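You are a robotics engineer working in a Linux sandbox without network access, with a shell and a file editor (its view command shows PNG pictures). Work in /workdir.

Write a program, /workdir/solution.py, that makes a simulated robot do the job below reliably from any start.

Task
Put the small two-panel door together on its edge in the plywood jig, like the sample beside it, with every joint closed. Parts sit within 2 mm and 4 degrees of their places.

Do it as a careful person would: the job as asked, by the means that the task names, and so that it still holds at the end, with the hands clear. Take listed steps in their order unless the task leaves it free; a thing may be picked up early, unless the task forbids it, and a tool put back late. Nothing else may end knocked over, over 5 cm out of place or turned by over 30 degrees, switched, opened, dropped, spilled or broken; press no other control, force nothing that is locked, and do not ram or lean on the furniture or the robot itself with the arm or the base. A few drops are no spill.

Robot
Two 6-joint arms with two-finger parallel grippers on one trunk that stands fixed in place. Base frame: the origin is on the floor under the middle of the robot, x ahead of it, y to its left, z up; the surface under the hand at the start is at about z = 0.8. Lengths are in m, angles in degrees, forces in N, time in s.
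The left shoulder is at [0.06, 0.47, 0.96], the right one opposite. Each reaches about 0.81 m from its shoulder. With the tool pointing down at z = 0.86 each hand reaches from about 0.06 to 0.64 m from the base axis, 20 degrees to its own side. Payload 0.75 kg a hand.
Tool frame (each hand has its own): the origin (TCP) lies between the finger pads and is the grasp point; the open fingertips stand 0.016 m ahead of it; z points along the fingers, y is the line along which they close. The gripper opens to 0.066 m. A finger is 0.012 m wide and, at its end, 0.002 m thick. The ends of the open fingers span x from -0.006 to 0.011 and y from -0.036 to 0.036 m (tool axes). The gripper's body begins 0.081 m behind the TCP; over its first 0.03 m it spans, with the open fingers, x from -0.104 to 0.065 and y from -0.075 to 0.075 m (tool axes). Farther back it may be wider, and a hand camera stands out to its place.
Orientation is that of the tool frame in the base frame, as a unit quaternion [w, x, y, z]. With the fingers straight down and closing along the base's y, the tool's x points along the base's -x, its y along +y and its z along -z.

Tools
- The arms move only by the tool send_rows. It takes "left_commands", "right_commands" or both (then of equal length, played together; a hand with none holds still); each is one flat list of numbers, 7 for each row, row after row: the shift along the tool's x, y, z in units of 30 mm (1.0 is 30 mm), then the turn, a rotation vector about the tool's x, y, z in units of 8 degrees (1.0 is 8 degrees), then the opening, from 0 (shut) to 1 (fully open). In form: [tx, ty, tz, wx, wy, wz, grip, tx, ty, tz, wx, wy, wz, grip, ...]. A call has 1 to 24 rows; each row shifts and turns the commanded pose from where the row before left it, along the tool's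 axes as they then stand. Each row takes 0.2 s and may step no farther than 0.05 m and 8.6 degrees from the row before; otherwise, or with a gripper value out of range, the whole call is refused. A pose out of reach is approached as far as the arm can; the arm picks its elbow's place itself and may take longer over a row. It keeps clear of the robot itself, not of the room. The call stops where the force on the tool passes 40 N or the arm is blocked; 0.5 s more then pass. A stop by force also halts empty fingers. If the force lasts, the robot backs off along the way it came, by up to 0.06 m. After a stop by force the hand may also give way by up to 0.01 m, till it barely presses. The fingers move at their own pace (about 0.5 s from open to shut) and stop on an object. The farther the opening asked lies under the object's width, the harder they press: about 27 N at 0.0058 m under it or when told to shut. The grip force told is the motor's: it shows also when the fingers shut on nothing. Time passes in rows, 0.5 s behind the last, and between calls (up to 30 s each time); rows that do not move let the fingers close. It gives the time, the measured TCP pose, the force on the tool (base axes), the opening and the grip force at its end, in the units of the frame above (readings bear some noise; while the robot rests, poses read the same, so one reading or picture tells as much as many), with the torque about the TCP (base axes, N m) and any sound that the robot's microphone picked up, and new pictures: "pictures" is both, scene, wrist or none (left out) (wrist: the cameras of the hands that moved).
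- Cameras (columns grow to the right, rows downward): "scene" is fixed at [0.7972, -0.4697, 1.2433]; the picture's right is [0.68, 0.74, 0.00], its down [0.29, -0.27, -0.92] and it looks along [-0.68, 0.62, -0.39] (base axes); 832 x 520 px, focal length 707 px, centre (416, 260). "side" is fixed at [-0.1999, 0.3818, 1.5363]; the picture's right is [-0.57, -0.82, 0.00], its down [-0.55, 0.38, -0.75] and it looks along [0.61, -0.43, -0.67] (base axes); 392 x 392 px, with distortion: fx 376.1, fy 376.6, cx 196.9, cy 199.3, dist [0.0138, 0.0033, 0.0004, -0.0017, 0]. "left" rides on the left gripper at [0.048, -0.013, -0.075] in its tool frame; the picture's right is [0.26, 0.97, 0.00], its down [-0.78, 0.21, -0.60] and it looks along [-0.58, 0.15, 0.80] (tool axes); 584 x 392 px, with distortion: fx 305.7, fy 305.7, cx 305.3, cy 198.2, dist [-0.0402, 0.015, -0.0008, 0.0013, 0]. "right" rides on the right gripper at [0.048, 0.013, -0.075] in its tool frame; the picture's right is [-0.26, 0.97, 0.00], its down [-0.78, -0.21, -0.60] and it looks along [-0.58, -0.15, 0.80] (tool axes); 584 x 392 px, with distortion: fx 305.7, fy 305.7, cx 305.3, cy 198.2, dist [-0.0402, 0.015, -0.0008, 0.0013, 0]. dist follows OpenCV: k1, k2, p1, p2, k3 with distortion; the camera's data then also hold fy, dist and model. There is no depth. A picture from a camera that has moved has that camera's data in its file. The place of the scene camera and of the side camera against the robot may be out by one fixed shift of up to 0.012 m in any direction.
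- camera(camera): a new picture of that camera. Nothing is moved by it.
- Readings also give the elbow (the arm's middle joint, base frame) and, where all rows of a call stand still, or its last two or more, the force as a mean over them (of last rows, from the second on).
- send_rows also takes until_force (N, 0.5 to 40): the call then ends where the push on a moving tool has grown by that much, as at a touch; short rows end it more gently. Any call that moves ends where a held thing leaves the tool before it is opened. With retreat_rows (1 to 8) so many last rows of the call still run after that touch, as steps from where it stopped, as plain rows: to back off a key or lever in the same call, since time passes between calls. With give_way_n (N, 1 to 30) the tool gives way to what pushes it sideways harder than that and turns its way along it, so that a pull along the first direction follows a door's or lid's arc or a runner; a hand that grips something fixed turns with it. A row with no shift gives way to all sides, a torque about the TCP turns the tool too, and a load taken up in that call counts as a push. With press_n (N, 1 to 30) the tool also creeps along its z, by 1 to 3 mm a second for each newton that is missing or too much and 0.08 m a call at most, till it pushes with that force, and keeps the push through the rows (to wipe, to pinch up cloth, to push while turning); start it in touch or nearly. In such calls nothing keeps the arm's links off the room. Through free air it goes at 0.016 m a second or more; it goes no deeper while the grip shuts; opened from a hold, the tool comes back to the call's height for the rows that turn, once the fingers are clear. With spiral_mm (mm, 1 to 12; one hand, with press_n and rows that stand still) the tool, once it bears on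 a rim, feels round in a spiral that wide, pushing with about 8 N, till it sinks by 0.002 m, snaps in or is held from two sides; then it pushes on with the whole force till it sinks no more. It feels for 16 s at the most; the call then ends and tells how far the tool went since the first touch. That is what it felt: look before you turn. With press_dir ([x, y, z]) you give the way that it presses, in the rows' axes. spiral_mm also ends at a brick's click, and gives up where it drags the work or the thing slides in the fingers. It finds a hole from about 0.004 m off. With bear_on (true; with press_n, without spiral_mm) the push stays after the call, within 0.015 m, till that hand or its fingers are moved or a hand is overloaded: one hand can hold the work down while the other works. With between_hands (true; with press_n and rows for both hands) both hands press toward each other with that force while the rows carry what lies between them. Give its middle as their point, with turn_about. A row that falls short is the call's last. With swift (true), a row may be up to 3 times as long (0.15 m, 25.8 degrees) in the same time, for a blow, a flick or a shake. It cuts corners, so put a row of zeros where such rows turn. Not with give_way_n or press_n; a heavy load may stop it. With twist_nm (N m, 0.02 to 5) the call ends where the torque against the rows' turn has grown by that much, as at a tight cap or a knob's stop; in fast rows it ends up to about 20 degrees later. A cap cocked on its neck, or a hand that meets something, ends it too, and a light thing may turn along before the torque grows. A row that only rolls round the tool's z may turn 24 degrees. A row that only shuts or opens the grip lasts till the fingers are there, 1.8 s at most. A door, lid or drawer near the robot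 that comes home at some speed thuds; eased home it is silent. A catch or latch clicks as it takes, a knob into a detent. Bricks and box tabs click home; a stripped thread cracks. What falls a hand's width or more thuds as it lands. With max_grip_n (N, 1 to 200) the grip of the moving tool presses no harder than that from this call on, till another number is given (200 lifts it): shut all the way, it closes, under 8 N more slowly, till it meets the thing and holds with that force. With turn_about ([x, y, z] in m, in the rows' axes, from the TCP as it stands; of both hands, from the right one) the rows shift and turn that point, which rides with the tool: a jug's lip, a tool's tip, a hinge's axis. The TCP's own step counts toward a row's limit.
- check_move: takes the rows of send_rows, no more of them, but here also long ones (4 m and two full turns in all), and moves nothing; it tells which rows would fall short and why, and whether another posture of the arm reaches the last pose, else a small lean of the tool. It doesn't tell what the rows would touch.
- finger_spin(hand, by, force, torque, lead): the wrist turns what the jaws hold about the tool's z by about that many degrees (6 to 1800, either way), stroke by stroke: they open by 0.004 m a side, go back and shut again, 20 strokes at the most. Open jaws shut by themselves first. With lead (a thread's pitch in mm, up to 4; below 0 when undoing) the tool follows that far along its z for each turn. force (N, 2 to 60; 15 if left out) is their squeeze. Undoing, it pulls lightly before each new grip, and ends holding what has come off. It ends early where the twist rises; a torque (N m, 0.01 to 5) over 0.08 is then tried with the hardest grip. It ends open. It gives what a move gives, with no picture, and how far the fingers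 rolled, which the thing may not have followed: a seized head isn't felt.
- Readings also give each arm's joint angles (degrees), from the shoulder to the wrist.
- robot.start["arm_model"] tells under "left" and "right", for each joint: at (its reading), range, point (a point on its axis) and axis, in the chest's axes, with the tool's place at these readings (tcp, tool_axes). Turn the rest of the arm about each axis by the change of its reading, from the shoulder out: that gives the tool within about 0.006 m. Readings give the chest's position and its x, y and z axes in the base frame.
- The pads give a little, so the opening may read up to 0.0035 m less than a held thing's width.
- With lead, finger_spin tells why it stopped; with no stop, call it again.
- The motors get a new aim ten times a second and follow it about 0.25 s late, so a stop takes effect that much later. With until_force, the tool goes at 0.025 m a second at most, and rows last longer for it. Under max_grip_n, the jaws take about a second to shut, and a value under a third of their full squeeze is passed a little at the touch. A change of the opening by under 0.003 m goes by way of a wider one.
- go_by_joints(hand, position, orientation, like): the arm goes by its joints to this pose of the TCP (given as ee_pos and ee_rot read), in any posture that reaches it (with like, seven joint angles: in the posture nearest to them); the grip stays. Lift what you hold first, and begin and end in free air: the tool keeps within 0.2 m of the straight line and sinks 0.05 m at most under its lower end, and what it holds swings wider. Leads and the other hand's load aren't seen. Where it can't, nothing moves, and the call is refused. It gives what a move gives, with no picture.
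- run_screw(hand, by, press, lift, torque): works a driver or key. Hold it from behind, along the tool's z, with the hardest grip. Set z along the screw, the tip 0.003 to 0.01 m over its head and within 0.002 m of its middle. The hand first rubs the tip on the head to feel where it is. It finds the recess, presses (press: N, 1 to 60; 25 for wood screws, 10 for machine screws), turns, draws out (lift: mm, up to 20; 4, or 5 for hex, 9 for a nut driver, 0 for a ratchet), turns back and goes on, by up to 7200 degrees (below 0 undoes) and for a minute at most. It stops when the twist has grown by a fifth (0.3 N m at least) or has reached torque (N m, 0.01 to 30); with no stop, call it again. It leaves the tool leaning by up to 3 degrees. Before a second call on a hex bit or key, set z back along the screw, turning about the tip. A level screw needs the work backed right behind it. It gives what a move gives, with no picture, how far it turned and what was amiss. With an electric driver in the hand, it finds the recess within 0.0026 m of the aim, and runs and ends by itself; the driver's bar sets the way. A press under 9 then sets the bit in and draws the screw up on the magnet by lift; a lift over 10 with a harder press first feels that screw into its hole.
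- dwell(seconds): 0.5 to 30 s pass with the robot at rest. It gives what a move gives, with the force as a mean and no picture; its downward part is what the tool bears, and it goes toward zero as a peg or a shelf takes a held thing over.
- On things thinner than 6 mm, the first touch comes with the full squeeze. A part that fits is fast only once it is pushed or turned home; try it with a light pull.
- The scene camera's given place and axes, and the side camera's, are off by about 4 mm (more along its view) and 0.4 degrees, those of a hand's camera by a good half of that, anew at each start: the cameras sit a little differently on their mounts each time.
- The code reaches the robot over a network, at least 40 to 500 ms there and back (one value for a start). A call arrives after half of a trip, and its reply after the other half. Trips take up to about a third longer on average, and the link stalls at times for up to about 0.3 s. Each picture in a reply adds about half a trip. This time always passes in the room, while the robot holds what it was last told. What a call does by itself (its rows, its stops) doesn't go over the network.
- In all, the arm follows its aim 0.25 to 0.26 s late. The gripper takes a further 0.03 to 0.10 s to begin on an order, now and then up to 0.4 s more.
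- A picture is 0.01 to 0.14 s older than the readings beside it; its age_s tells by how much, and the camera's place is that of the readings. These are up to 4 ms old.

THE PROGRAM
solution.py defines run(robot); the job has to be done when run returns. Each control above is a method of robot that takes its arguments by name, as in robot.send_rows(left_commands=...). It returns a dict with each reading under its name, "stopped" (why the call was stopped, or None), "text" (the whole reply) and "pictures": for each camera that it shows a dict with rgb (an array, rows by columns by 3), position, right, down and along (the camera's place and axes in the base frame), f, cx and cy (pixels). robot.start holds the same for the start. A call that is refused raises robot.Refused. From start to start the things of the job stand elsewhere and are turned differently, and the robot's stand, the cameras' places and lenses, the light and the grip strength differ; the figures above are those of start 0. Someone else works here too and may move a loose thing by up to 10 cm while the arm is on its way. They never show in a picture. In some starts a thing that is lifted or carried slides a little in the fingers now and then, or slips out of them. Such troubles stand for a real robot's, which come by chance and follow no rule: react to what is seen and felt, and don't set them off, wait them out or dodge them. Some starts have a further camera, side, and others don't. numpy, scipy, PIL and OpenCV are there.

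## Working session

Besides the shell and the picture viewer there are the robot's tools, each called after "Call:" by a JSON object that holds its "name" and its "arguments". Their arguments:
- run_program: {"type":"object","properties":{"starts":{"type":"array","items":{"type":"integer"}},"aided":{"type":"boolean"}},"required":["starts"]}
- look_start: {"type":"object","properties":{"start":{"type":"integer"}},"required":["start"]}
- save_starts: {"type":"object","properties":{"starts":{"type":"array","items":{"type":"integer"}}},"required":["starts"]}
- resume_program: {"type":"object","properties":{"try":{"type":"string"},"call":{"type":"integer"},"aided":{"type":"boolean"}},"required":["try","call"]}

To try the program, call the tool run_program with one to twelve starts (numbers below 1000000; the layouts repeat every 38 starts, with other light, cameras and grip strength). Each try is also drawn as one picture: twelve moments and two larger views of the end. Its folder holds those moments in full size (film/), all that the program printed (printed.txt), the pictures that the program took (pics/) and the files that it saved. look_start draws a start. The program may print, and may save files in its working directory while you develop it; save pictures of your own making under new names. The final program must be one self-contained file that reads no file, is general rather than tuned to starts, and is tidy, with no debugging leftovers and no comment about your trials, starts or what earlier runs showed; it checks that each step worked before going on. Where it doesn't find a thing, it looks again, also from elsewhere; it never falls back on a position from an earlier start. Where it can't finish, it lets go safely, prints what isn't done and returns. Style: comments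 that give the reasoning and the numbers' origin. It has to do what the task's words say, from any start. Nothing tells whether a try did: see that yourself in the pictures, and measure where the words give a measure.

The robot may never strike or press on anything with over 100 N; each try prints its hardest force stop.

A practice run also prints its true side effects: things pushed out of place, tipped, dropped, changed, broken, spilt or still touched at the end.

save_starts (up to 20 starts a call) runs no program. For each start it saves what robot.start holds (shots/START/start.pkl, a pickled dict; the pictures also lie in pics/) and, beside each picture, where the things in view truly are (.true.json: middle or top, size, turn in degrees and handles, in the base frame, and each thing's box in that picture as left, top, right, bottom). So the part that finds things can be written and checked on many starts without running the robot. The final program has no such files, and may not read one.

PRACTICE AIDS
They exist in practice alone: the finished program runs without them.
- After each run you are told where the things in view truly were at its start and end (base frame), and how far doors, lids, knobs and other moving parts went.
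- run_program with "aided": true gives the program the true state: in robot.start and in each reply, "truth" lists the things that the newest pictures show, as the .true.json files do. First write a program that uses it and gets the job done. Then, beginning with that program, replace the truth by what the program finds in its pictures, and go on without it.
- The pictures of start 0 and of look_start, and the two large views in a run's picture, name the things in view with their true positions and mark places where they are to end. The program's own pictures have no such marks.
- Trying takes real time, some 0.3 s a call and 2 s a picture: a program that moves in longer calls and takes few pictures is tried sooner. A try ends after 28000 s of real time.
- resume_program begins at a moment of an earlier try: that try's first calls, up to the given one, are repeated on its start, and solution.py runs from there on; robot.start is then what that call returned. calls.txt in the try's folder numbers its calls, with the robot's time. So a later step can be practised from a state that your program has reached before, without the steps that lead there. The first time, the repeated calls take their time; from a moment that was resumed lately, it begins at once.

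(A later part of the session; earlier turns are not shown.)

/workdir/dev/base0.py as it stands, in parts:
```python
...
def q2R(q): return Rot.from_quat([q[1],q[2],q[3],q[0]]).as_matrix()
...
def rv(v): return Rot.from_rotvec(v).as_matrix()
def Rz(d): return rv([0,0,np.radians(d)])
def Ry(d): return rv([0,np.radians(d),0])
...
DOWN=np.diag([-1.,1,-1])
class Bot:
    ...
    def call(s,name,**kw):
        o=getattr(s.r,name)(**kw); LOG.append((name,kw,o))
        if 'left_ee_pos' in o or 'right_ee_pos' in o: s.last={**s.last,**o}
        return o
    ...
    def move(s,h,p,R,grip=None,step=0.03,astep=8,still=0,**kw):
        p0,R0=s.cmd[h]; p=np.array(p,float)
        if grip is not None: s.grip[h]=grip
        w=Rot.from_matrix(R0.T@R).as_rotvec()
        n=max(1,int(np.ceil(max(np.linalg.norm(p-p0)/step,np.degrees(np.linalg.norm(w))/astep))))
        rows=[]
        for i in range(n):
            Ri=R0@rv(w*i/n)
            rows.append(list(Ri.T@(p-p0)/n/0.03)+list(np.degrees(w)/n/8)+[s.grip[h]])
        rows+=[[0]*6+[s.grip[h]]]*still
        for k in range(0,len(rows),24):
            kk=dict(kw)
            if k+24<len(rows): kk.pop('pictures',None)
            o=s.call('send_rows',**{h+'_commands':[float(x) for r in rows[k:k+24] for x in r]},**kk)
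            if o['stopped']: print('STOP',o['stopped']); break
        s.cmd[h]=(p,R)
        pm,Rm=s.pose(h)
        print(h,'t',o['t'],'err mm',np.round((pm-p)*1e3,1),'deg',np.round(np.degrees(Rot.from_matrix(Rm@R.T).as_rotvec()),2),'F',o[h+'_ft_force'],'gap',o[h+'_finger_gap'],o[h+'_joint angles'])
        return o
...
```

View /workdir/v/a.png

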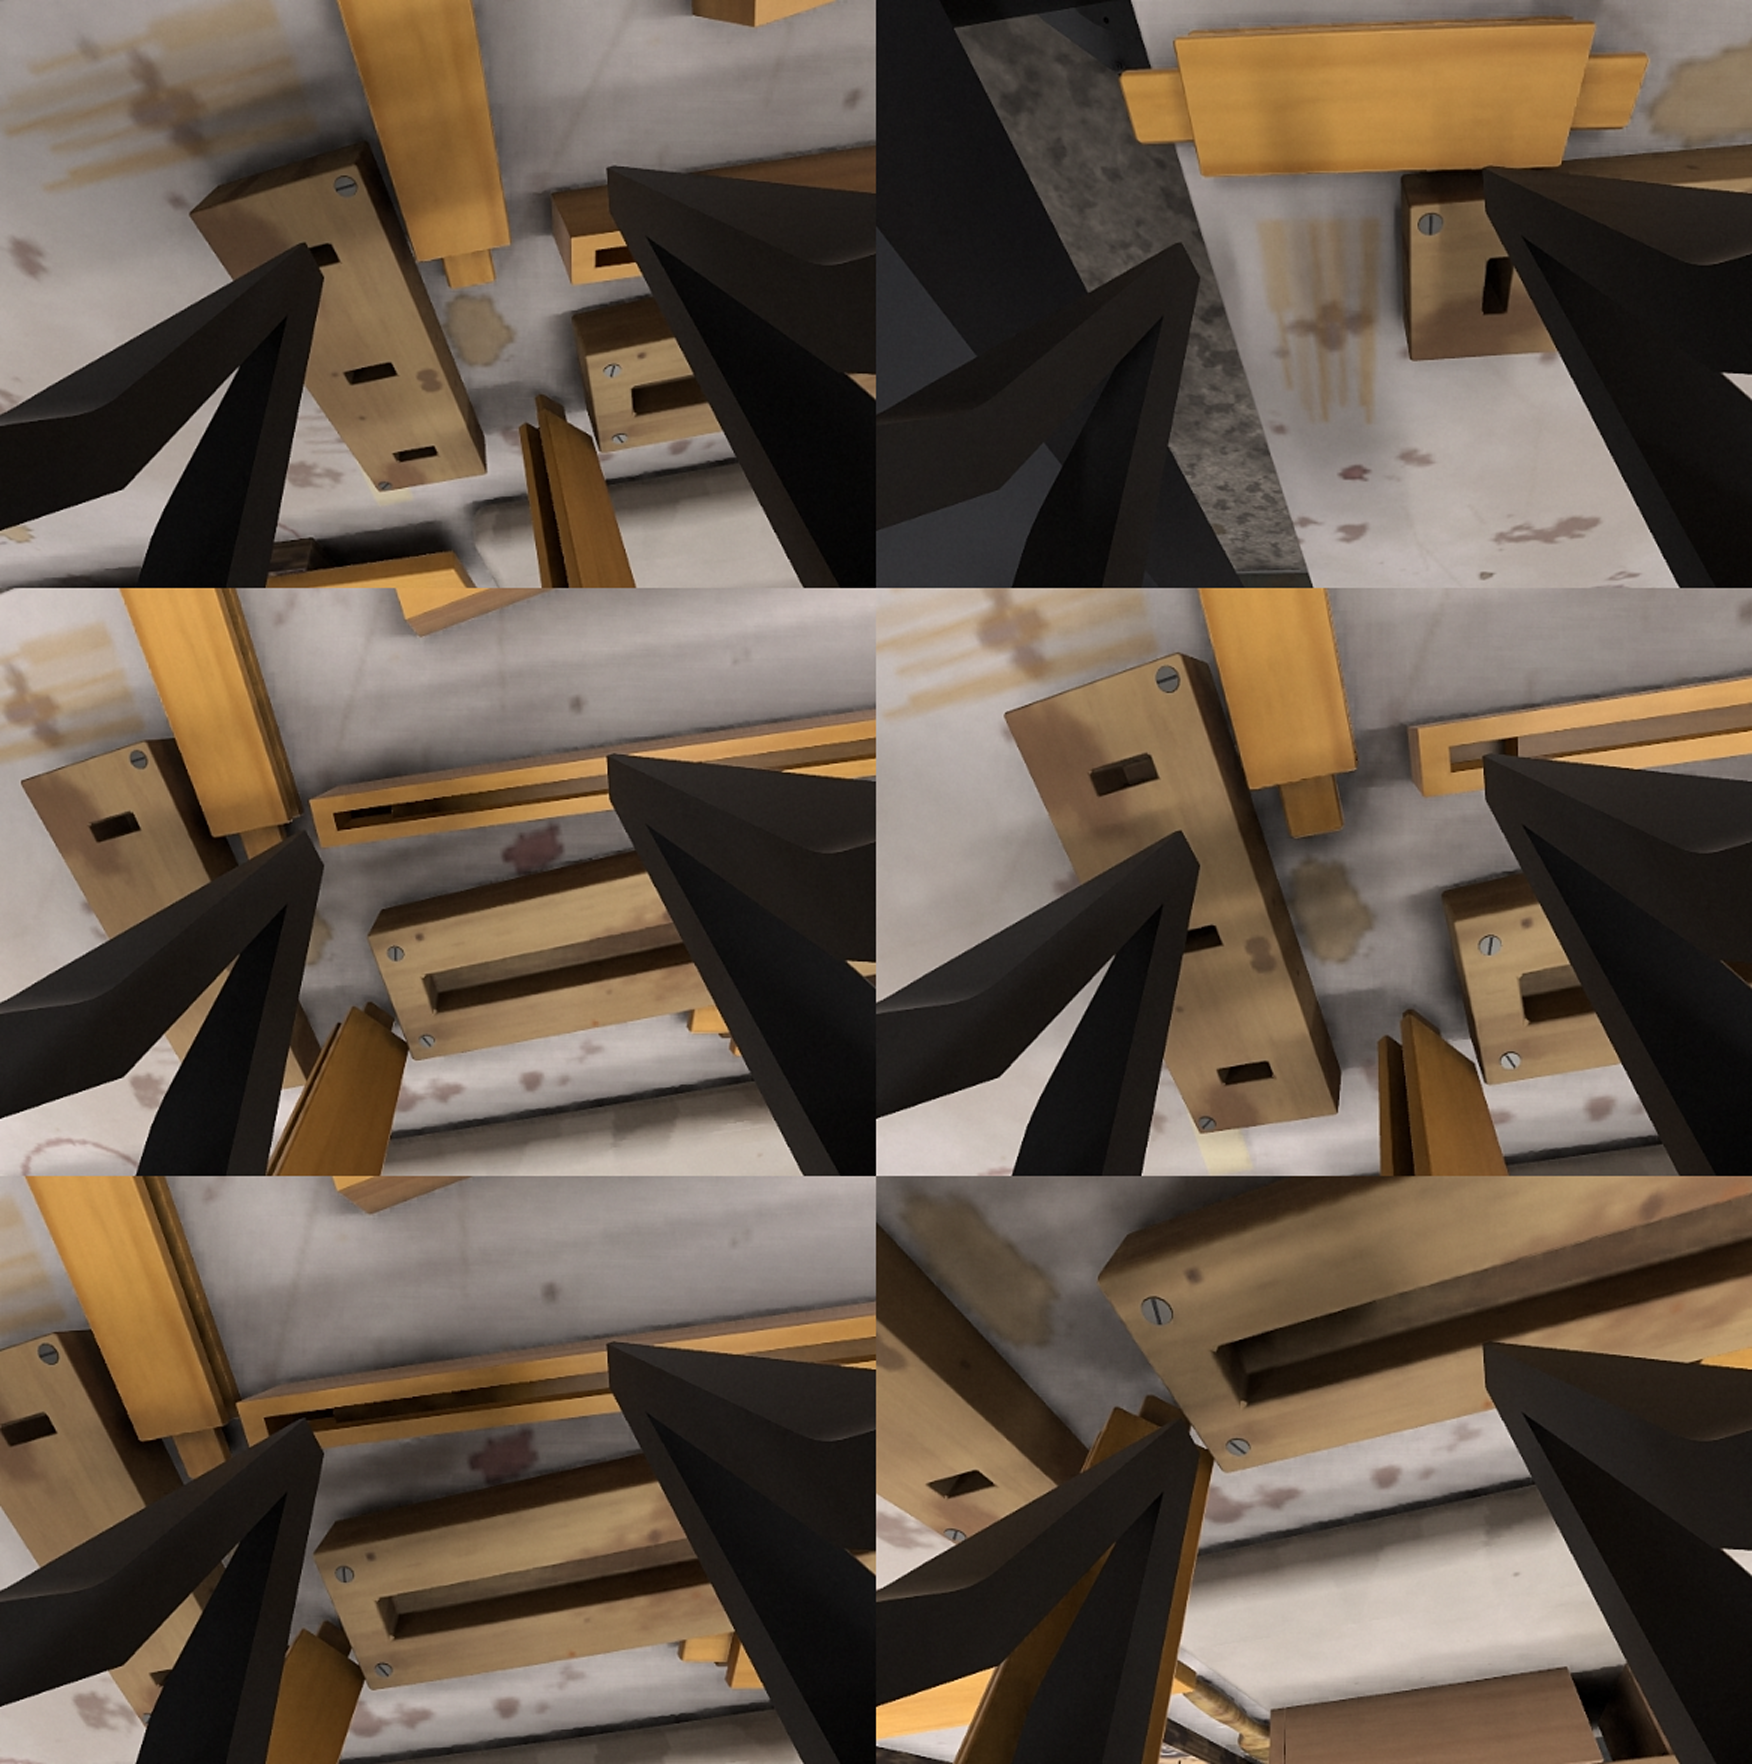

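View /workdir/v/b.png

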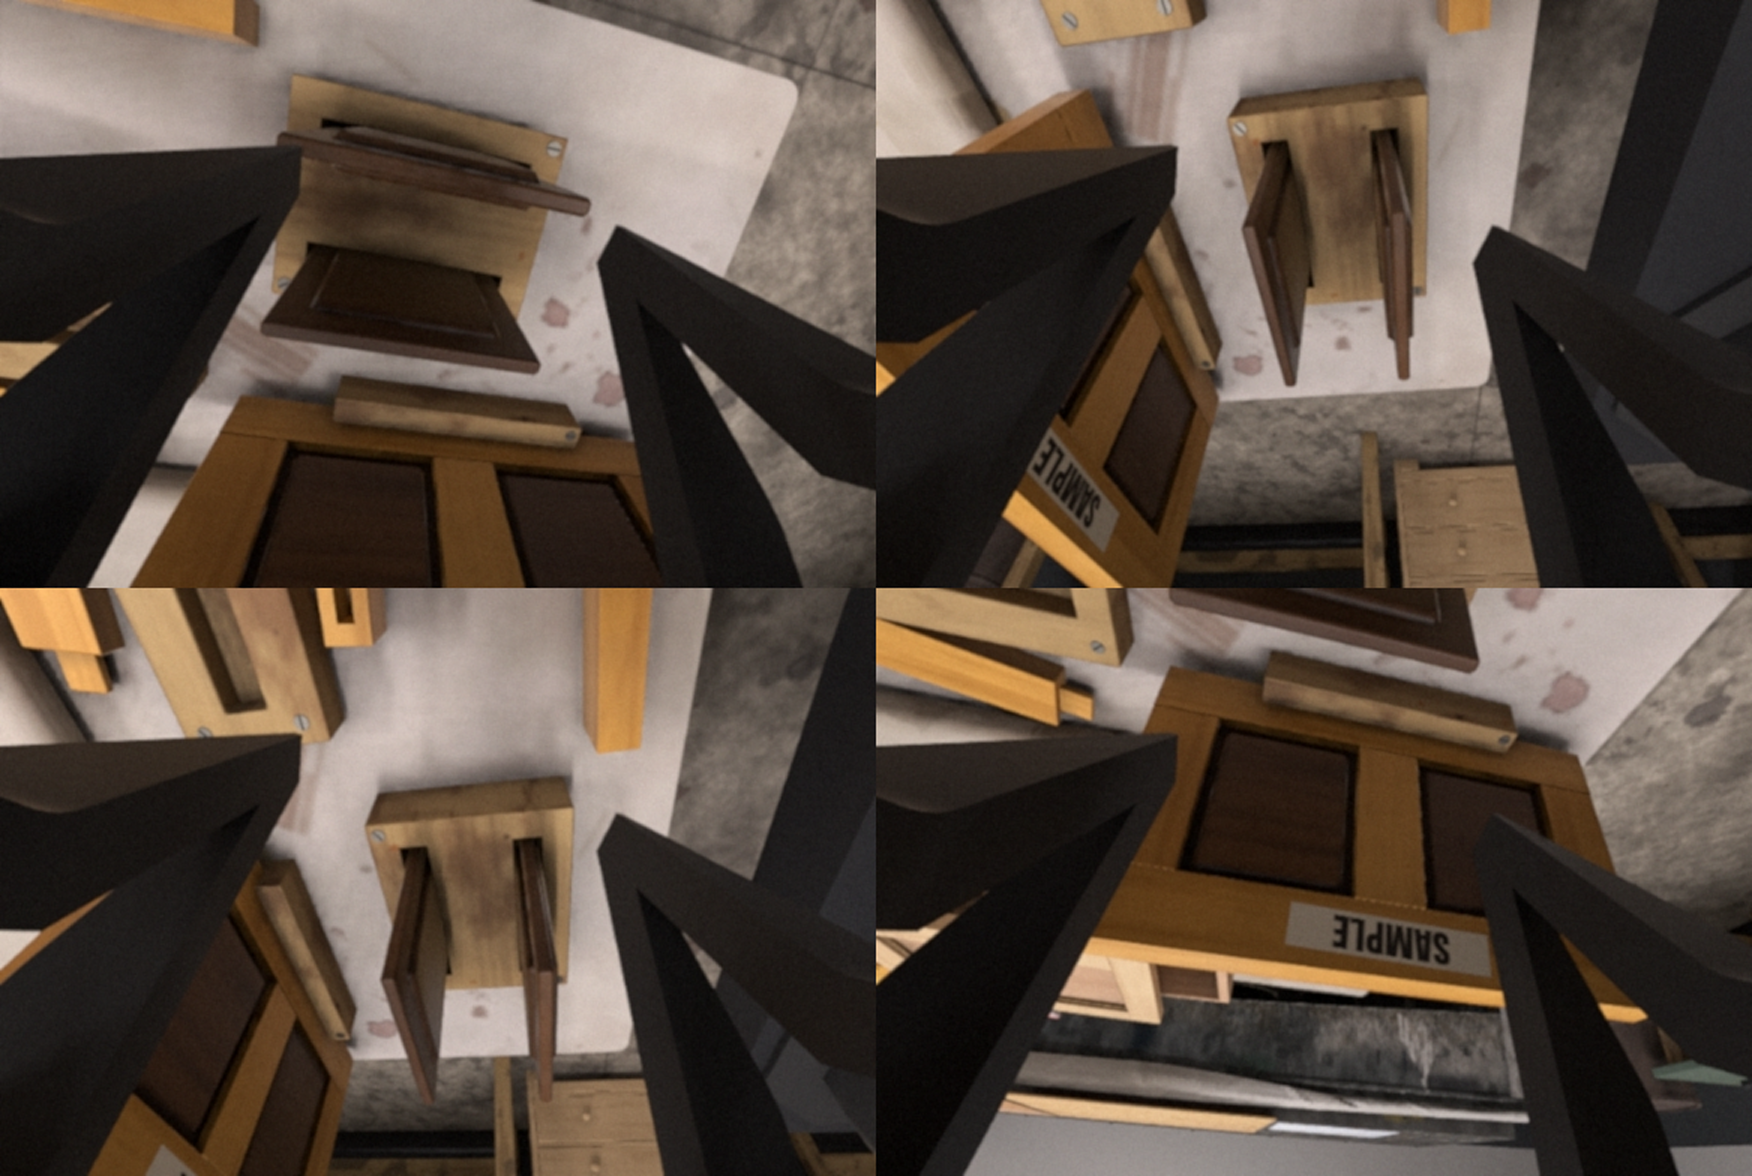

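```bash
cd /workdir; cat > dev/kin0.py <<'EOF'
import numpy as np
from base0 import *
SH={'left':np.array([0.06,0.47,0.9602]),'right':np.array([0.06,-0.47,0.9602])}
L1,B1,L2,L3=0.30585,np.radians(11.227),0.3,0.2
R0=np.array([[0,0,1.],[0,1,0],[-1,0,0]])
def canon(h,q):
    q=np.radians([q[0],q[1],q[3],q[4],q[5],q[6]])
    return q*([-1,1,1,-1,1,-1] if h=='left' else 1)
def rx(a): return rv([a,0,0])
def ry(a): return rv([0,a,0])
def rz(a): return rv([0,0,a])
def fk(h,q):
    A=rz(q[0]); e=SH[h]+A@np.array([np.sin(q[1]+B1),0,np.cos(q[1]+B1)])*L1
    F=A@ry(q[1]+q[2]-np.pi/2); w=e+F[:,0]*L2
    R=F@rx(q[3])@ry(q[4])@rx(q[5])@R0
    return w+R[:,2]*L3,R
def ik(h,p,R):
    w=p-R[:,2]*L3-SH[h]; a1=np.arctan2(w[1],w[0]); r=np.hypot(w[0],w[1]); d=np.hypot(r,w[2])
    c=(d*d-L1*L1-L2*L2)/(2*L1*L2)
    if abs(c)>1: return None
    g=np.arccos(c); a3=g+B1
    a2=np.arctan2(r,w[2])-np.arctan2(L2*np.sin(g),L1+L2*np.cos(g))-B1
    M=(rz(a1)@ry(a2+a3-np.pi/2)).T@R@R0.T
    return np.array([a1,a2,a3,np.arctan2(M[1,0],-M[2,0]),np.arccos(np.clip(M[0,0],-1,1)),np.arctan2(M[0,1],M[0,2])])
def jac(h,q):
    p,R=fk(h,q); J=np.zeros((6,6))
    for i in range(6):
        d=np.zeros(6); d[i]=1e-6; p2,R2=fk(h,q+d)
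        J[:3,i]=(p2-p)/1e-6; J[3:,i]=Rot.from_matrix(R2@R.T).as_rotvec()/1e-6
    return J
EOF
cd dev; python3 -c "
from kin0 import *
L=pickle.load(open('../runs/003_start0/log.pkl','rb'))
for n,kw,o in L[:21:2]:
  for h in SH:
    q=canon(h,o[h+'_joint angles']); p,R=fk(h,q); pm=np.array(o[h+'_ee_pos']); Rm=q2R(o[h+'_ee_rot'])
    print(h,np.round((p-pm)*1e3,1),np.round(np.degrees(Rot.from_matrix(R@Rm.T).as_rotvec()),2),np.round(np.degrees(ik(h,pm,Rm)-q),2))
import glob
for s in range(0,38,4):
    d=pickle.load(open(f'../shots/{s}/start.pkl','rb')); print(s,d['chest position'],d['arm_model']['left']['point'][1],d['left_ee_pos'],d['right_ee_pos'],d['pictures'].keys(),d['pictures']['scene']['f'],d['pictures']['scene']['position'],d['pictures']['left']['f'],d['pictures']['right']['f'])
"
cd ..; cat > solution.py <<'EOF'
import sys; sys.path.insert(0,'/workdir/dev')
from kin0 import *
def run(robot):
    b=Bot(robot); rec=[]
    def goq(h,q,tag,**kw):
        o=b.move(h,*fk(h,q),**kw); rec.append((tag,h,q.copy(),o))
    try:
        h='right'
        for P,R in (([0.40,-0.15,1.02],Rz(40)@Ry(-20)@DOWN),([0.35,-0.40,0.95],DOWN)):
            q0=ik(h,np.array(P),R); goq(h,q0,'go'); goq(h,q0,'stay'); goq(h,q0,'stay',still=5)
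            for d in [0.25,0.5,0.75,1,1.25,1.5,2,2.5,3,2.75,2.5,2.25,2,1.75,1.5,1.25,1,0.5,0,-0.5,-1,-0.5,0,0.5,1]:
                goq(h,q0+np.radians(d),'step')
            rng=np.random.default_rng(0)
            for k in range(15):
                goq(h,q0+np.radians(rng.uniform(-3,3,6)),'rand')
            o=b.call('dwell',seconds=5); rec.append(('dwell',h,rec[-1][2],o))
    finally: pickle.dump(rec,open('rec.pkl','wb'))
EOF
```

```text
left [-0.4  0.   0.4] [ 0.03  0.06 -0.09] [ 0.03  0.01  0.06  0.02 -0.13 -0.05]
right [ 0.1 -0.2  0. ] [ 0.07  0.07 -0.03] [ 0.07  0.04 -0.05 -0.1   0.04  0.03]
left [ 0.1 -0.1 -0.1] [-0.01  0.07 -0.1 ] [-0.02 -0.06  0.06  0.05 -0.04 -0.13]
right [-0.5 -0.2 -0.3] [-0.06  0.19  0.03] [ 0.01 -0.04  0.   -0.13 -0.12  0.09]
left [0.3 0.2 0.5] [-0.06  0.04 -0.  ] [-0.1   0.    0.09  0.07 -0.08 -0.11]
right [-0.2 -0.  -0.3] [-0.09  0.06  0.04] [-0.02 -0.06  0.02 -0.   -0.07  0.02]
left [-0.1 -0.1 -0.4] [ 0.06  0.08 -0.1 ] [ 0.03 -0.07  0.    0.   -0.03 -0.07]
right [ 0.1 -0.3 -0.1] [-0.03  0.1   0.14] [ 0.04 -0.09  0.15 -0.04 -0.17  0.14]
left [ 0.1 -0.1 -0.1] [ 0.06  0.08 -0.1 ] [ 0.01 -0.09  0.08  0.   -0.09 -0.09]
right [-0.2 -0.4  0.1] [-0.05  0.13  0.05] [ 0.02 -0.03  0.04 -0.07 -0.15  0.04]
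left [-0.  -0.1  0.2] [-0.05 -0.04 -0.1 ] [ 0.01  0.03 -0.    0.02  0.03 -0.09]
right [ 0.1 -0.2  0.1] [ 0.01  0.05 -0.03] [ 0.03  0.02 -0.01 -0.05 -0.02  0.01]
left [-0.4  0.2 -0. ] [ 0.01  0.04 -0.1 ] [-0.    0.05 -0.07  0.02 -0.02 -0.11]
right [-0.   0.1 -0.2] [-0.04  0.05  0.05] [ 0.   -0.05  0.03 -0.06 -0.    0.1 ]
left [ 0.  -0.1  0.1] [-0.05 -0.04  0.01] [-0.    0.03 -0.02  0.02  0.05  0.01]
right [-0.3 -0.  -0.2] [-0.04  0.    0.06] [-0.04  0.01 -0.07  0.04  0.04 -0.01]
left [-0.1 -0.   0.4] [ 0.06 -0.04 -0.05] [ 0.06  0.05  0.02 -0.07 -0.05  0.04]
right [0.3 0.1 0.2] [ 0.02 -0.03 -0.01] [-0.02 -0.04  0.07 -0.01 -0.   -0.03]
left [ 0.4  0.2 -0.2] [ 0.14  0.02 -0.08] [-0.02 -0.1   0.1  -0.09 -0.11 -0.07]
right [0.3 0.3 0.6] [-0.02 -0.15  0.08] [-0.11  0.06  0.06  0.06  0.02 -0.04]
left [-0.4 -0.3 -0.6] [ 0.09  0.17 -0.11] [ 0.07 -0.09  0.02  0.04 -0.11 -0.07]
right [-0.   0.3  0.2] [-0.06  0.05  0.08] [-0.11 -0.03  0.06  0.06 -0.09 -0.05]
0 [-0.0001, -0.0, 0.9602] [0.06, 0.47, 0.0] [0.3145, 0.2757, 1.111] [0.343, -0.0787, 1.0169] dict_keys(['scene', 'right', 'left', 'side']) 706.8 [ 0.7972 -0.4697  1.2433] 305.7 305.7
4 [0.0, -0.0002, 0.9599] [0.06, 0.47, 0.0] [0.2848, 0.0421, 1.0486] [0.3404, -0.2421, 1.0818] dict_keys(['scene', 'right', 'left', 'side']) 714.3 [ 0.7461 -1.1404  1.3261] 305.7 305.7
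8 [-0.0, -0.0001, 0.96] [0.06, 0.47, 0.0] [0.2837, 0.0493, 1.0873] [0.3125, -0.1645, 1.0819] dict_keys(['scene', 'right', 'left', 'side']) 656.4 [ 0.9158 -0.5698  1.2838] 305.7 305.7
12 [-0.0, 0.0001, 0.96] [0.06, 0.47, 0.0] [0.2756, 0.0878, 1.0677] [0.3251, -0.1366, 1.0439] dict_keys(['scene', 'right', 'left', 'side']) 714.3 [ 1.0571 -0.3705  1.2327] 305.7 305.7
16 [0.0001, 0.0001, 0.9599] [0.06, 0.47, 0.0] [0.3405, 0.0903, 1.0171] [0.3037, -0.1812, 1.1105] dict_keys(['scene', 'right', 'left', 'side']) 714.3 [ 1.0815 -0.8484  1.4295] 305.7 305.7
20 [0.0001, -0.0, 0.9599] [0.06, 0.47, 0.0] [0.2839, 0.0531, 1.0765] [0.3959, -0.4711, 1.0745] dict_keys(['scene', 'right', 'left', 'side']) 714.3 [ 1.0964 -0.9017  1.2608] 305.7 305.7
24 [-0.0, 0.0001, 0.9601] [0.06, 0.47, 0.0] [0.3406, 0.0896, 1.0166] [0.3114, -0.1666, 1.0612] dict_keys(['scene', 'right', 'left', 'side']) 646.6 [ 0.9551 -0.4959  1.1832] 305.7 305.7
28 [0.0, 0.0001, 0.9601] [0.06, 0.47, 0.0] [0.3234, 0.1422, 1.018] [0.3309, -0.12, 1.0175] dict_keys(['scene', 'right', 'left', 'side']) 641.6 [ 0.6427 -0.7223  1.1271] 305.7 305.7
32 [-0.0, -0.0, 0.96] [0.06, 0.47, 0.0] [0.3352, 0.1104, 1.017] [0.3115, -0.1663, 1.0974] dict_keys(['scene', 'right', 'left', 'side']) 624.5 [ 0.8249 -0.7726  1.1741] 305.7 305.7
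36 [0.0, -0.0001, 0.9599] [0.06, 0.47, 0.0] [0.3268, 0.1336, 1.0175] [0.3097, -0.1705, 1.1079] dict_keys(['scene', 'right', 'left', 'side']) 714.3 [ 1.1903 -0.7773  1.3714] 305.7 305.7
```

Call:
{"name": "run_program", "arguments": {"starts": [1,2]}}

```text
start 1: the program ran to its end; ended at 95 s after 88 calls; force stops 0; side effects: none; picture: runs/004_start1/film.png
truly, at the start (base frame, m): door stile middle [0.383, -0.073, 0.817], turned -90.0 degrees; end rail middle [0.379, -0.434, 0.809], turned -51.0 degrees; end rail middle [0.471, -0.253, 0.809], turned 106.0 degrees; cross rail middle [0.379, -0.437, 0.827], turned -166.0 degrees; raised panel middle [0.332, 0.17, 0.861], turned -90.0 degrees; raised panel middle [0.388, 0.17, 0.861], turned -90.0 degrees; door stile middle [0.313, -0.05, 0.817], turned -93.0 degrees; sample door middle [0.495, 0.22, 0.897], turned -90.0 degrees
truly, at the end (base frame, m): door stile middle [0.383, -0.073, 0.817], turned -90.0 degrees; end rail middle [0.379, -0.434, 0.809], turned -51.0 degrees; end rail middle [0.471, -0.253, 0.809], turned 106.0 degrees; cross rail middle [0.379, -0.437, 0.827], turned -166.0 degrees; raised panel middle [0.332, 0.17, 0.861], turned -90.0 degrees; raised panel middle [0.388, 0.17, 0.861], turned -90.0 degrees; door stile middle [0.313, -0.05, 0.817], turned -93.0 degrees; sample door middle [0.495, 0.22, 0.897], turned -90.0 degrees; dyed maple slat middle [0.609, -0.595, 0.828], turned -90.0 degrees
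12.9]
right t 72.0 err mm [ 1.7 -0.1 -0.6] deg [ 0.11 -0.38  0.04] F [4.5, 0.2, -0.3] gap 0.066 [13.0, -7.6, 0.0, 119.4, -0.5, 66.4, 12.9]
right t 72.9 err mm [ 3.  -1.1  3.4] deg [ 0.57 -0.92 -0.11] F [-0.1, 0.9, 0.9] gap 0.066 [13.0, -7.6, 0.0, 119.6, 0.4, 67.1, 12.9]
right t 73.8 err mm [ 3.2 -1.2  3.2] deg [ 0.49 -1.11  0.19] F [0.1, -0.2, 1.5] gap 0.066 [13.5, -7.2, 0.0, 120.2, 0.8, 67.3, 13.2]
right t 74.6 err mm [ 2.9 -0.8  3.3] deg [ 0.43 -0.96 -0.08] F [-0.4, -0.1, 0.8] gap 0.066 [14.2, -6.6, 0.0, 120.6, 1.1, 68.2, 14.3]
right t 75.7 err mm [-0.9  0.3 -5.7] deg [0.09 0.95 0.32] F [1.7, 1.8, -2.7] gap 0.066 [14.2, -7.9, 0.0, 117.4, -2.5, 69.1, 15.4]
right t 76.7 err mm [2.9 0.9 2.8] deg [ 0.25 -0.75 -0.01] F [0.3, 0.4, 1.9] gap 0.066 [14.2, -6.0, 0.0, 119.6, 2.7, 69.2, 10.5]
right t 77.6 err mm [ 2.7  0.7 -2.3] deg [ 0.46  0.2  -0.07] F [4.6, 1.3, -0.4] gap 0.066 [15.4, -9.2, 0.0, 120.9, -1.4, 69.2, 13.4]
right t 78.6 err mm [-2.4  0.4  0.2] deg [0.27 0.29 0.15] F [-4.6, -1.4, -0.9] gap 0.066 [12.4, -7.9, 0.0, 117.2, -1.9, 68.7, 14.1]
right t 79.7 err mm [3.3 0.1 2.8] deg [ 0.11 -0.4   0.08] F [2.5, 0.5, 2.0] gap 0.066 [14.1, -7.8, 0.0, 122.1, 2.9, 68.7, 14.2]
right t 80.8 err mm [-2.9 -0.9 -2.3] deg [ 0.22  0.74 -0.28] F [-1.5, -1.8, -0.8] gap 0.066 [14.4, -7.8, 0.0, 118.0, 1.8, 67.8, 12.3]
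right t 81.8 err mm [1.  1.1 3.9] deg [ 0.71 -0.81  0.02] F [0.7, 0.2, 1.9] gap 0.066 [13.3, -5.6, 0.0, 122.4, -0.3, 67.7, 12.0]
right t 82.9 err mm [-4.4 -2.6 -4.4] deg [-0.02  1.14  0.07] F [0.3, 0.6, -2.0] gap 0.066 [13.6, -8.1, 0.0, 120.0, 2.7, 66.0, 13.6]
right t 84.0 err mm [2.  3.4 3.6] deg [ 0.73 -1.11  0.13] F [0.9, -0.4, 0.5] gap 0.066 [11.3, -5.9, 0.0, 121.4, -1.0, 69.3, 10.9]
right t 85.0 err mm [-3.5 -1.2 -5.1] deg [-0.26  1.19 -0.1 ] F [0.2, 0.2, -3.1] gap 0.066 [12.5, -8.8, 0.0, 120.0, 1.8, 66.1, 10.8]
right t 85.9 err mm [-2.1  0.1 -3.6] deg [0.44 0.61 0.09] F [-0.4, -0.5, -3.3] gap 0.066 [12.7, -8.8, 0.0, 117.9, 1.2, 66.1, 13.9]
right t 86.9 err mm [1.8 2.3 3.7] deg [ 0.65 -1.11  0.24] F [0.2, 1.3, 1.2] gap 0.066 [11.9, -5.2, 0.0, 118.9, -2.0, 67.8, 15.7]
right t 87.8 err mm [ 2.2 -1.   2.9] deg [ 0.23 -0.83  0.05] F [0.9, 0.3, 0.4] gap 0.066 [12.9, -4.9, 0.0, 119.7, -0.4, 67.9, 16.1]
right t 88.6 err mm [ 2.1 -0.5 -0.7] deg [-0.05  0.29 -0.3 ] F [5.3, 0.6, 0.3] gap 0.066 [15.9, -6.9, 0.0, 121.0, 0.1, 67.7, 15.1]
right t 89.5 err mm [-1.6 -0.7  2.7] deg [-0.01 -0.01  0.23] F [-1.9, -0.4, 1.2] gap 0.066 [12.9, -6.3, 0.0, 121.1, 2.6, 65.6, 14.6]

start 2: the program ran to its end; ended at 97 s after 88 calls; force stops 0; side effects: none; picture: runs/004_start2/film.png
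truly, at the start (base frame, m): door stile middle [0.334, -0.155, 0.817], turned -100.0 degrees; end rail middle [0.337, -0.506, 0.809], turned 84.0 degrees; end rail middle [0.434, -0.157, 0.837], turned 94.0 degrees; cross rail middle [0.351, -0.44, 0.809], turned 94.0 degrees; raised panel middle [0.282, 0.12, 0.861], turned -90.0 degrees; raised panel middle [0.338, 0.12, 0.861], turned -90.0 degrees; door stile middle [0.236, -0.174, 0.817], turned -91.0 degrees; sample door middle [0.445, 0.17, 0.897], turned -90.0 degrees; paper-wrapped board middle [0.702, -0.038, 0.815], turned -90.0 degrees; small pigeonhole drawer middle [0.75, -0.01, 0.857], turned -178.0 degrees
truly, at the end (base frame, m): door stile middle [0.334, -0.155, 0.817], turned -100.0 degrees; end rail middle [0.337, -0.506, 0.809], turned 84.0 degrees; end rail middle [0.434, -0.157, 0.837], turned 94.0 degrees; cross rail middle [0.351, -0.44, 0.809], turned 94.0 degrees; raised panel middle [0.282, 0.12, 0.861], turned -90.0 degrees; raised panel middle [0.338, 0.12, 0.861], turned -90.0 degrees; door stile middle [0.236, -0.174, 0.817], turned -91.0 degrees; sample door middle [0.445, 0.17, 0.897], turned -90.0 degrees; dyed maple slat middle [0.559, -0.645, 0.828], turned -90.0 degrees; paper-wrapped board middle [0.702, -0.038, 0.815], turned -90.0 degrees; small pigeonhole drawer middle [0.74, -0.252, 0.857], turned -1.0 degrees; small pigeonhole drawer middle [0.75, -0.01, 0.857], turned -178.0 degrees
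2.3]
right t 72.7 err mm [ 0.9 -0.2 -0.3] deg [ 0.22 -0.15  0.16] F [2.0, 0.2, 0.3] gap 0.0661 [12.9, -7.6, 0.0, 119.3, -0.3, 66.7, 12.6]
right t 73.6 err mm [2.9 0.2 3.2] deg [ 0.34 -1.03  0.  ] F [2.0, 0.2, 1.4] gap 0.0661 [13.4, -7.6, 0.0, 119.6, 0.1, 67.1, 13.3]
right t 74.6 err mm [3.4 0.3 4.6] deg [ 0.61 -0.88  0.3 ] F [-0.1, -0.6, 1.6] gap 0.0661 [13.7, -7.1, 0.0, 119.8, 0.9, 67.8, 13.3]
right t 75.5 err mm [3.5 1.  4.3] deg [ 0.43 -0.84 -0.08] F [0.5, 0.6, 1.6] gap 0.0661 [14.4, -6.5, 0.0, 120.2, 1.2, 68.4, 14.4]
right t 76.5 err mm [-3.   1.6 -6.3] deg [0.1  1.41 0.31] F [0.8, 0.6, -4.6] gap 0.0661 [14.4, -7.9, 0.0, 117.5, -2.3, 69.4, 15.5]
right t 77.6 err mm [1.3 0.8 4.8] deg [ 0.13 -0.87 -0.23] F [0.9, 0.8, 2.5] gap 0.0661 [14.4, -6.5, 0.0, 119.8, 2.6, 69.4, 10.9]
right t 78.5 err mm [ 1.6  0.7 -1.5] deg [ 0.69  0.32 -0.07] F [4.4, 0.8, -0.7] gap 0.0661 [15.2, -9.5, 0.0, 121.0, -1.1, 69.4, 13.0]
right t 79.5 err mm [-3.7  0.7 -0.9] deg [0.27 0.75 0.15] F [-5.4, 0.5, -0.4] gap 0.0661 [12.3, -7.9, 0.0, 117.4, -1.7, 68.8, 14.0]
right t 80.6 err mm [2.9 0.  2.2] deg [ 0.22 -0.28  0.07] F [3.9, 1.4, 1.3] gap 0.0661 [14.0, -7.8, 0.0, 122.2, 3.1, 68.8, 14.1]
right t 81.7 err mm [-4.1 -0.6 -4. ] deg [ 0.22  0.97 -0.4 ] F [-1.8, -1.1, -1.4] gap 0.0661 [14.5, -7.8, 0.0, 118.3, 1.9, 67.7, 12.3]
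right t 82.8 err mm [1.9 3.4 4.9] deg [ 0.72 -0.81  0.13] F [0.0, 0.5, 3.1] gap 0.0661 [13.7, -5.5, 0.0, 122.0, -0.3, 67.9, 12.3]
right t 83.9 err mm [-4.5 -1.2 -6.7] deg [-0.02  1.6   0.08] F [-0.5, 0.8, -2.1] gap 0.0661 [13.9, -7.6, 0.0, 119.9, 2.8, 66.0, 13.7]
right t 84.9 err mm [3.5 3.  4.3] deg [ 0.95 -0.89 -0.11] F [0.9, 0.4, 1.4] gap 0.0661 [11.0, -5.6, 0.0, 121.0, -0.8, 69.5, 10.7]
right t 86.0 err mm [-3.4 -1.9 -6.5] deg [-0.03  1.76 -0.08] F [0.6, 0.8, -2.0] gap 0.0661 [12.2, -8.5, 0.0, 119.9, 2.2, 66.3, 10.4]
right t 86.9 err mm [-1.9  0.1 -5. ] deg [0.33 0.96 0.09] F [-0.6, -0.6, -3.4] gap 0.0661 [12.7, -8.5, 0.0, 117.8, 1.1, 66.2, 14.0]
right t 88.0 err mm [2.9 3.3 3.7] deg [ 0.78 -0.77  0.23] F [0.3, 0.5, 2.1] gap 0.0661 [11.9, -4.8, 0.0, 118.5, -1.7, 68.1, 15.7]
right t 89.0 err mm [3.1 1.  3.2] deg [ 0.34 -0.72 -0.06] F [1.1, -0.1, 2.1] gap 0.0661 [13.2, -4.7, 0.0, 119.3, -0.3, 68.1, 16.5]
right t 89.9 err mm [ 1.6  0.8 -1.7] deg [ 0.18  0.75 -0.3 ] F [6.3, 1.0, 0.5] gap 0.0661 [16.0, -6.6, 0.0, 120.8, 0.4, 68.0, 15.1]
right t 90.8 err mm [0.2 0.4 2.4] deg [ 0.33 -0.13  0.23] F [-1.0, -1.2, 1.3] gap 0.0661 [13.0, -6.1, 0.0, 120.9, 2.9, 65.4, 14.5]
```

```bash
cd /workdir/dev; cat > a1.py <<'EOF'
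from kin0 import *
import matplotlib; matplotlib.use('Agg'); import matplotlib.pyplot as plt
fig,ax=plt.subplots(6,3,figsize=(16,11))
for s in (1,2):
    rec=pickle.load(open(f'../runs/004_start{s}/rec.pkl','rb'))
    E=[];T=[];Q=[]
    for tag,h,q,o in rec:
        qm=canon(h,o[h+'_joint angles']); J=jac(h,qm)
        E.append(np.degrees(qm-q)); T.append(J.T@np.r_[o[h+'_ft_force'],o[h+'_ft_torque']]); Q.append(np.degrees(q))
    E=np.array(E);T=np.array(T);Q=np.array(Q)
    for j in range(6):
        ax[j,0].plot(E[:,j],'.-'); ax[j,1].plot(E[:,j],T[:,j],'.'); ax[j,2].plot(Q[3:28,j],(Q+E)[3:28,j],'.-')
        print(s,j,np.polyfit(np.radians(E[:,j]),T[:,j],1))
for a in ax.flat:a.grid()
plt.tight_layout();plt.savefig('../v/a.png',dpi=90)
EOF
python3 a1.py
```

```text
Traceback (most recent call last):
  File "/workdir/dev/a1.py", line 2, in <module>
    import matplotlib; matplotlib.use('Agg'); import matplotlib.pyplot as plt
    ^^^^^^^^^^^^^^^^^
ModuleNotFoundError: No module named 'matplotlib'
```

```bash
cd /workdir/dev; pip list 2>/dev/null | head -30; which gcc cc g++; cat > a1.py <<'EOF'
from kin0 import *
np.set_printoptions(linewidth=200,suppress=True,precision=2)
for s in (1,2):
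    rec=pickle.load(open(f'../runs/004_start{s}/rec.pkl','rb'))
    E=[];T=[];Q=[]
    for tag,h,q,o in rec:
        qm=canon(h,o[h+'_joint angles']); J=jac(h,qm)
        E.append(np.degrees(qm-q)); T.append(J.T@np.r_[o[h+'_ft_force'],o[h+'_ft_torque']]); Q.append(np.degrees(q))
    E=np.array(E);T=np.array(T);Q=np.array(Q)
    for j in range(6):
        c=np.polyfit(np.radians(E[:,j]),T[:,j],1); print(s,j,c,'res',np.std(T[:,j]-np.polyval(c,np.radians(E[:,j]))).round(3),'range',np.percentile(E[:,j],[3,97]))
    if s==1:
        for i in range(44): print(rec[i][0],Q[i]-Q[0],Q[i]+E[i]-Q[0],E[i])
EOF
python3 a1.py
```

```text
1 0 [-3.14 -0.03] res 0.199 range [-0.44  0.33]
1 1 [62.72 -0.01] res 0.423 range [-0.72  1.1 ]
1 2 [82.6  -0.21] res 0.671 range [-0.57  0.77]
1 3 [ 5.94 -0.02] res 0.105 range [-0.56  0.58]
1 4 [32.93 -0.17] res 0.457 range [-0.5   0.53]
1 5 [ 0.54 -0.  ] res 0.031 range [-0.68  0.37]
go [0. 0. 0. 0. 0. 0.] [-0.12 -0.34 -0.48 -0.12  0.57  0.12] [-0.12 -0.34 -0.48 -0.12  0.57  0.12]
stay [0. 0. 0. 0. 0. 0.] [-0.12 -0.34 -0.38 -0.12  0.37  0.12] [-0.12 -0.34 -0.38 -0.12  0.37  0.12]
stay [0. 0. 0. 0. 0. 0.] [-0.12 -0.34 -0.38 -0.12  0.37  0.12] [-0.12 -0.34 -0.38 -0.12  0.37  0.12]
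step [0.25 0.25 0.25 0.25 0.25 0.25] [ 0.18 -0.14  0.02 -0.22  0.17  0.52] [-0.07 -0.39 -0.23 -0.47 -0.08  0.27]
step [0.5 0.5 0.5 0.5 0.5 0.5] [0.38 0.26 0.42 0.08 0.37 0.62] [-0.12 -0.24 -0.08 -0.42 -0.13  0.12]
step [0.75 0.75 0.75 0.75 0.75 0.75] [0.68 0.56 0.42 0.38 0.97 0.92] [-0.07 -0.19 -0.33 -0.37  0.22  0.17]
step [1. 1. 1. 1. 1. 1.] [0.78 0.76 0.62 0.58 0.97 1.02] [-0.22 -0.24 -0.38 -0.42 -0.03  0.02]
step [1.25 1.25 1.25 1.25 1.25 1.25] [1.18 1.16 0.82 0.78 1.47 1.32] [-0.07 -0.09 -0.43 -0.47  0.22  0.07]
step [1.5 1.5 1.5 1.5 1.5 1.5] [1.38 1.26 1.12 0.98 1.47 1.52] [-0.12 -0.24 -0.38 -0.52 -0.03  0.02]
step [2. 2. 2. 2. 2. 2.] [1.88 1.66 1.42 1.58 2.07 1.92] [-0.12 -0.34 -0.58 -0.42  0.07 -0.08]
step [2.5 2.5 2.5 2.5 2.5 2.5] [2.28 2.16 2.12 2.18 2.37 2.32] [-0.22 -0.34 -0.38 -0.32 -0.13 -0.18]
step [3. 3. 3. 3. 3. 3.] [2.78 2.66 2.62 2.58 2.97 2.92] [-0.22 -0.34 -0.38 -0.42 -0.03 -0.08]
step [2.75 2.75 2.75 2.75 2.75 2.75] [2.88 2.76 2.72 2.38 3.07 2.92] [ 0.13  0.01 -0.03 -0.37  0.32  0.17]
step [2.5 2.5 2.5 2.5 2.5 2.5] [2.68 2.76 2.72 2.28 2.77 2.82] [ 0.18  0.26  0.22 -0.22  0.27  0.32]
step [2.25 2.25 2.25 2.25 2.25 2.25] [2.48 2.76 2.32 2.28 2.67 2.72] [0.23 0.51 0.07 0.03 0.42 0.47]
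step [2. 2. 2. 2. 2. 2.] [2.28 2.76 2.32 1.78 2.17 2.62] [ 0.28  0.76  0.32 -0.22  0.17  0.62]
step [1.75 1.75 1.75 1.75 1.75 1.75] [1.98 2.76 2.02 1.48 2.07 1.82] [ 0.23  1.01  0.27 -0.27  0.32  0.07]
step [1.5 1.5 1.5 1.5 1.5 1.5] [1.48 2.56 1.92 1.48 1.87 1.22] [-0.02  1.06  0.42 -0.02  0.37 -0.28]
step [1.25 1.25 1.25 1.25 1.25 1.25] [1.48 2.16 1.82 1.18 1.37 1.12] [ 0.23  0.91  0.57 -0.07  0.12 -0.13]
step [1. 1. 1. 1. 1. 1.] [1.28 1.96 1.52 0.88 1.37 1.02] [ 0.28  0.96  0.52 -0.12  0.37  0.02]
step [0.5 0.5 0.5 0.5 0.5 0.5] [0.78 1.36 1.12 0.28 0.77 0.72] [ 0.28  0.86  0.62 -0.22  0.27  0.22]
step [0. 0. 0. 0. 0. 0.] [ 0.28  1.16  0.32 -0.32  0.57  0.32] [ 0.28  1.16  0.32 -0.32  0.57  0.32]
step [-0.5 -0.5 -0.5 -0.5 -0.5 -0.5] [-0.22  0.76 -0.38 -0.72  0.07 -0.38] [ 0.28  1.26  0.12 -0.22  0.57  0.12]
step [-1. -1. -1. -1. -1. -1.] [-0.72  0.16 -0.78 -1.12 -0.63 -0.78] [ 0.28  1.16  0.22 -0.12  0.37  0.22]
step [-0.5 -0.5 -0.5 -0.5 -0.5 -0.5] [-0.52  0.06 -0.68 -1.12 -0.63 -0.48] [-0.02  0.56 -0.18 -0.62 -0.13  0.02]
step [0. 0. 0. 0. 0. 0.] [-0.22  0.06 -0.58 -0.12  0.37 -0.38] [-0.22  0.06 -0.58 -0.12  0.37 -0.38]
step [0.5 0.5 0.5 0.5 0.5 0.5] [ 0.48  0.06  0.22 -0.02  0.47  0.32] [-0.02 -0.44 -0.28 -0.52 -0.03 -0.18]
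step [1. 1. 1. 1. 1. 1.] [0.88 0.46 0.72 0.68 0.87 0.72] [-0.12 -0.54 -0.28 -0.32 -0.13 -0.28]
rand [ 0.82 -1.38 -2.75 -2.9   1.88  2.48] [ 0.88 -0.44 -2.18 -2.82  1.87  2.02] [ 0.05  0.94  0.58  0.08 -0.01 -0.46]
rand [ 0.64  1.38  0.26  2.61  1.9  -2.98] [ 0.88  1.06 -0.18  2.08  1.97 -2.58] [ 0.24 -0.32 -0.44 -0.53  0.07  0.4 ]
rand [ 2.14 -2.8   1.38 -1.95  2.18  0.25] [ 2.18 -1.74  0.92 -1.82  2.47  0.02] [ 0.03  1.06 -0.46  0.12  0.29 -0.23]
rand [-1.2  -0.46 -2.83 -2.25  1.02  0.88] [-1.02 -0.84 -2.28 -2.52  1.37  0.82] [ 0.18 -0.37  0.55 -0.27  0.35 -0.07]
rand [ 0.69 -0.7   2.98  2.89  1.11  0.9 ] [ 0.68 -0.74  2.42  2.28  1.37  1.12] [-0.02 -0.04 -0.56 -0.61  0.26  0.21]
rand [ 1.13 -0.67 -2.19  1.33  0.15 -1.14] [ 0.98 -0.74 -1.68  1.28  0.57 -0.78] [-0.15 -0.07  0.51 -0.05  0.42  0.36]
rand [-0.08  2.34  2.6  -0.85  0.43 -1.07] [ 0.08  1.86  2.12 -1.02  0.57 -1.08] [ 0.16 -0.48 -0.48 -0.17  0.14 -0.01]
rand [ 0.57 -0.97 -0.65  2.34 -1.64  0.74] [ 0.38 -0.14  0.12  2.08 -1.53  0.52] [-0.19  0.83  0.77 -0.26  0.11 -0.22]
rand [-2.5   2.    1.72 -1.56  2.26 -2.65] [-2.42  1.66  1.32 -1.32  2.07 -2.58] [ 0.07 -0.33 -0.4   0.24 -0.19  0.07]
rand [-0.98 -2.1  -0.3   1.78 -1.62 -2.69] [-0.72 -1.44  0.62  0.98 -1.53 -2.38] [ 0.26  0.66  0.92 -0.8   0.09  0.31]
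rand [-0.57 -1.81 -2.46  0.48 -1.21  1.03] [-0.62 -1.44 -1.68  0.68 -1.33  0.82] [-0.05  0.37  0.78  0.2  -0.12 -0.21]
rand [-1.8   2.65 -0.81 -2.37  0.77  2.56] [-1.52  1.86 -0.78 -2.42  0.67  2.62] [ 0.28 -0.79  0.03 -0.06 -0.11  0.05]
rand [-0.36  2.73 -0.   -0.45  0.72  2.97] [-0.62  1.96  0.12 -0.72  0.77  2.72] [-0.27 -0.77  0.12 -0.27  0.05 -0.25]
rand [ 2.69 -0.24  1.55 -0.02  0.18  1.71] [ 2.88  0.46  1.72 -0.32  0.47  1.92] [ 0.18  0.7   0.17 -0.31  0.29  0.2 ]
rand [-0.51  1.41  1.27  2.59 -2.31  1.37] [-0.32  0.96  1.62  2.28 -1.83  1.52] [ 0.19 -0.45  0.35 -0.32  0.48  0.14]
dwell [-0.51  1.41  1.27  2.59 -2.31  1.37] [-0.42  0.96  1.62  2.38 -2.13  1.42] [ 0.09 -0.45  0.35 -0.22  0.18  0.04]
2 0 [7.15 0.01] res 0.205 range [-0.33  0.4 ]
2 1 [81.93 -0.16] res 0.457 range [-0.59  1.13]
2 2 [120.93  -0.05] res 0.628 range [-0.68  0.61]
2 3 [ 8.51 -0.01] res 0.12 range [-0.53  0.7 ]
2 4 [47.42 -0.31] res 0.484 range [-0.37  0.78]
2 5 [1.33 0.  ] res 0.03 range [-0.61  0.33]which: no gcc in (/usr/local/sbin:/usr/local/bin:/usr/sbin:/usr/bin:/sbin:/bin)
which: no cc in (/usr/local/sbin:/usr/local/bin:/usr/sbin:/usr/bin:/sbin:/bin)
which: no g++ in (/usr/local/sbin:/usr/local/bin:/usr/sbin:/usr/bin:/sbin:/bin)
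```

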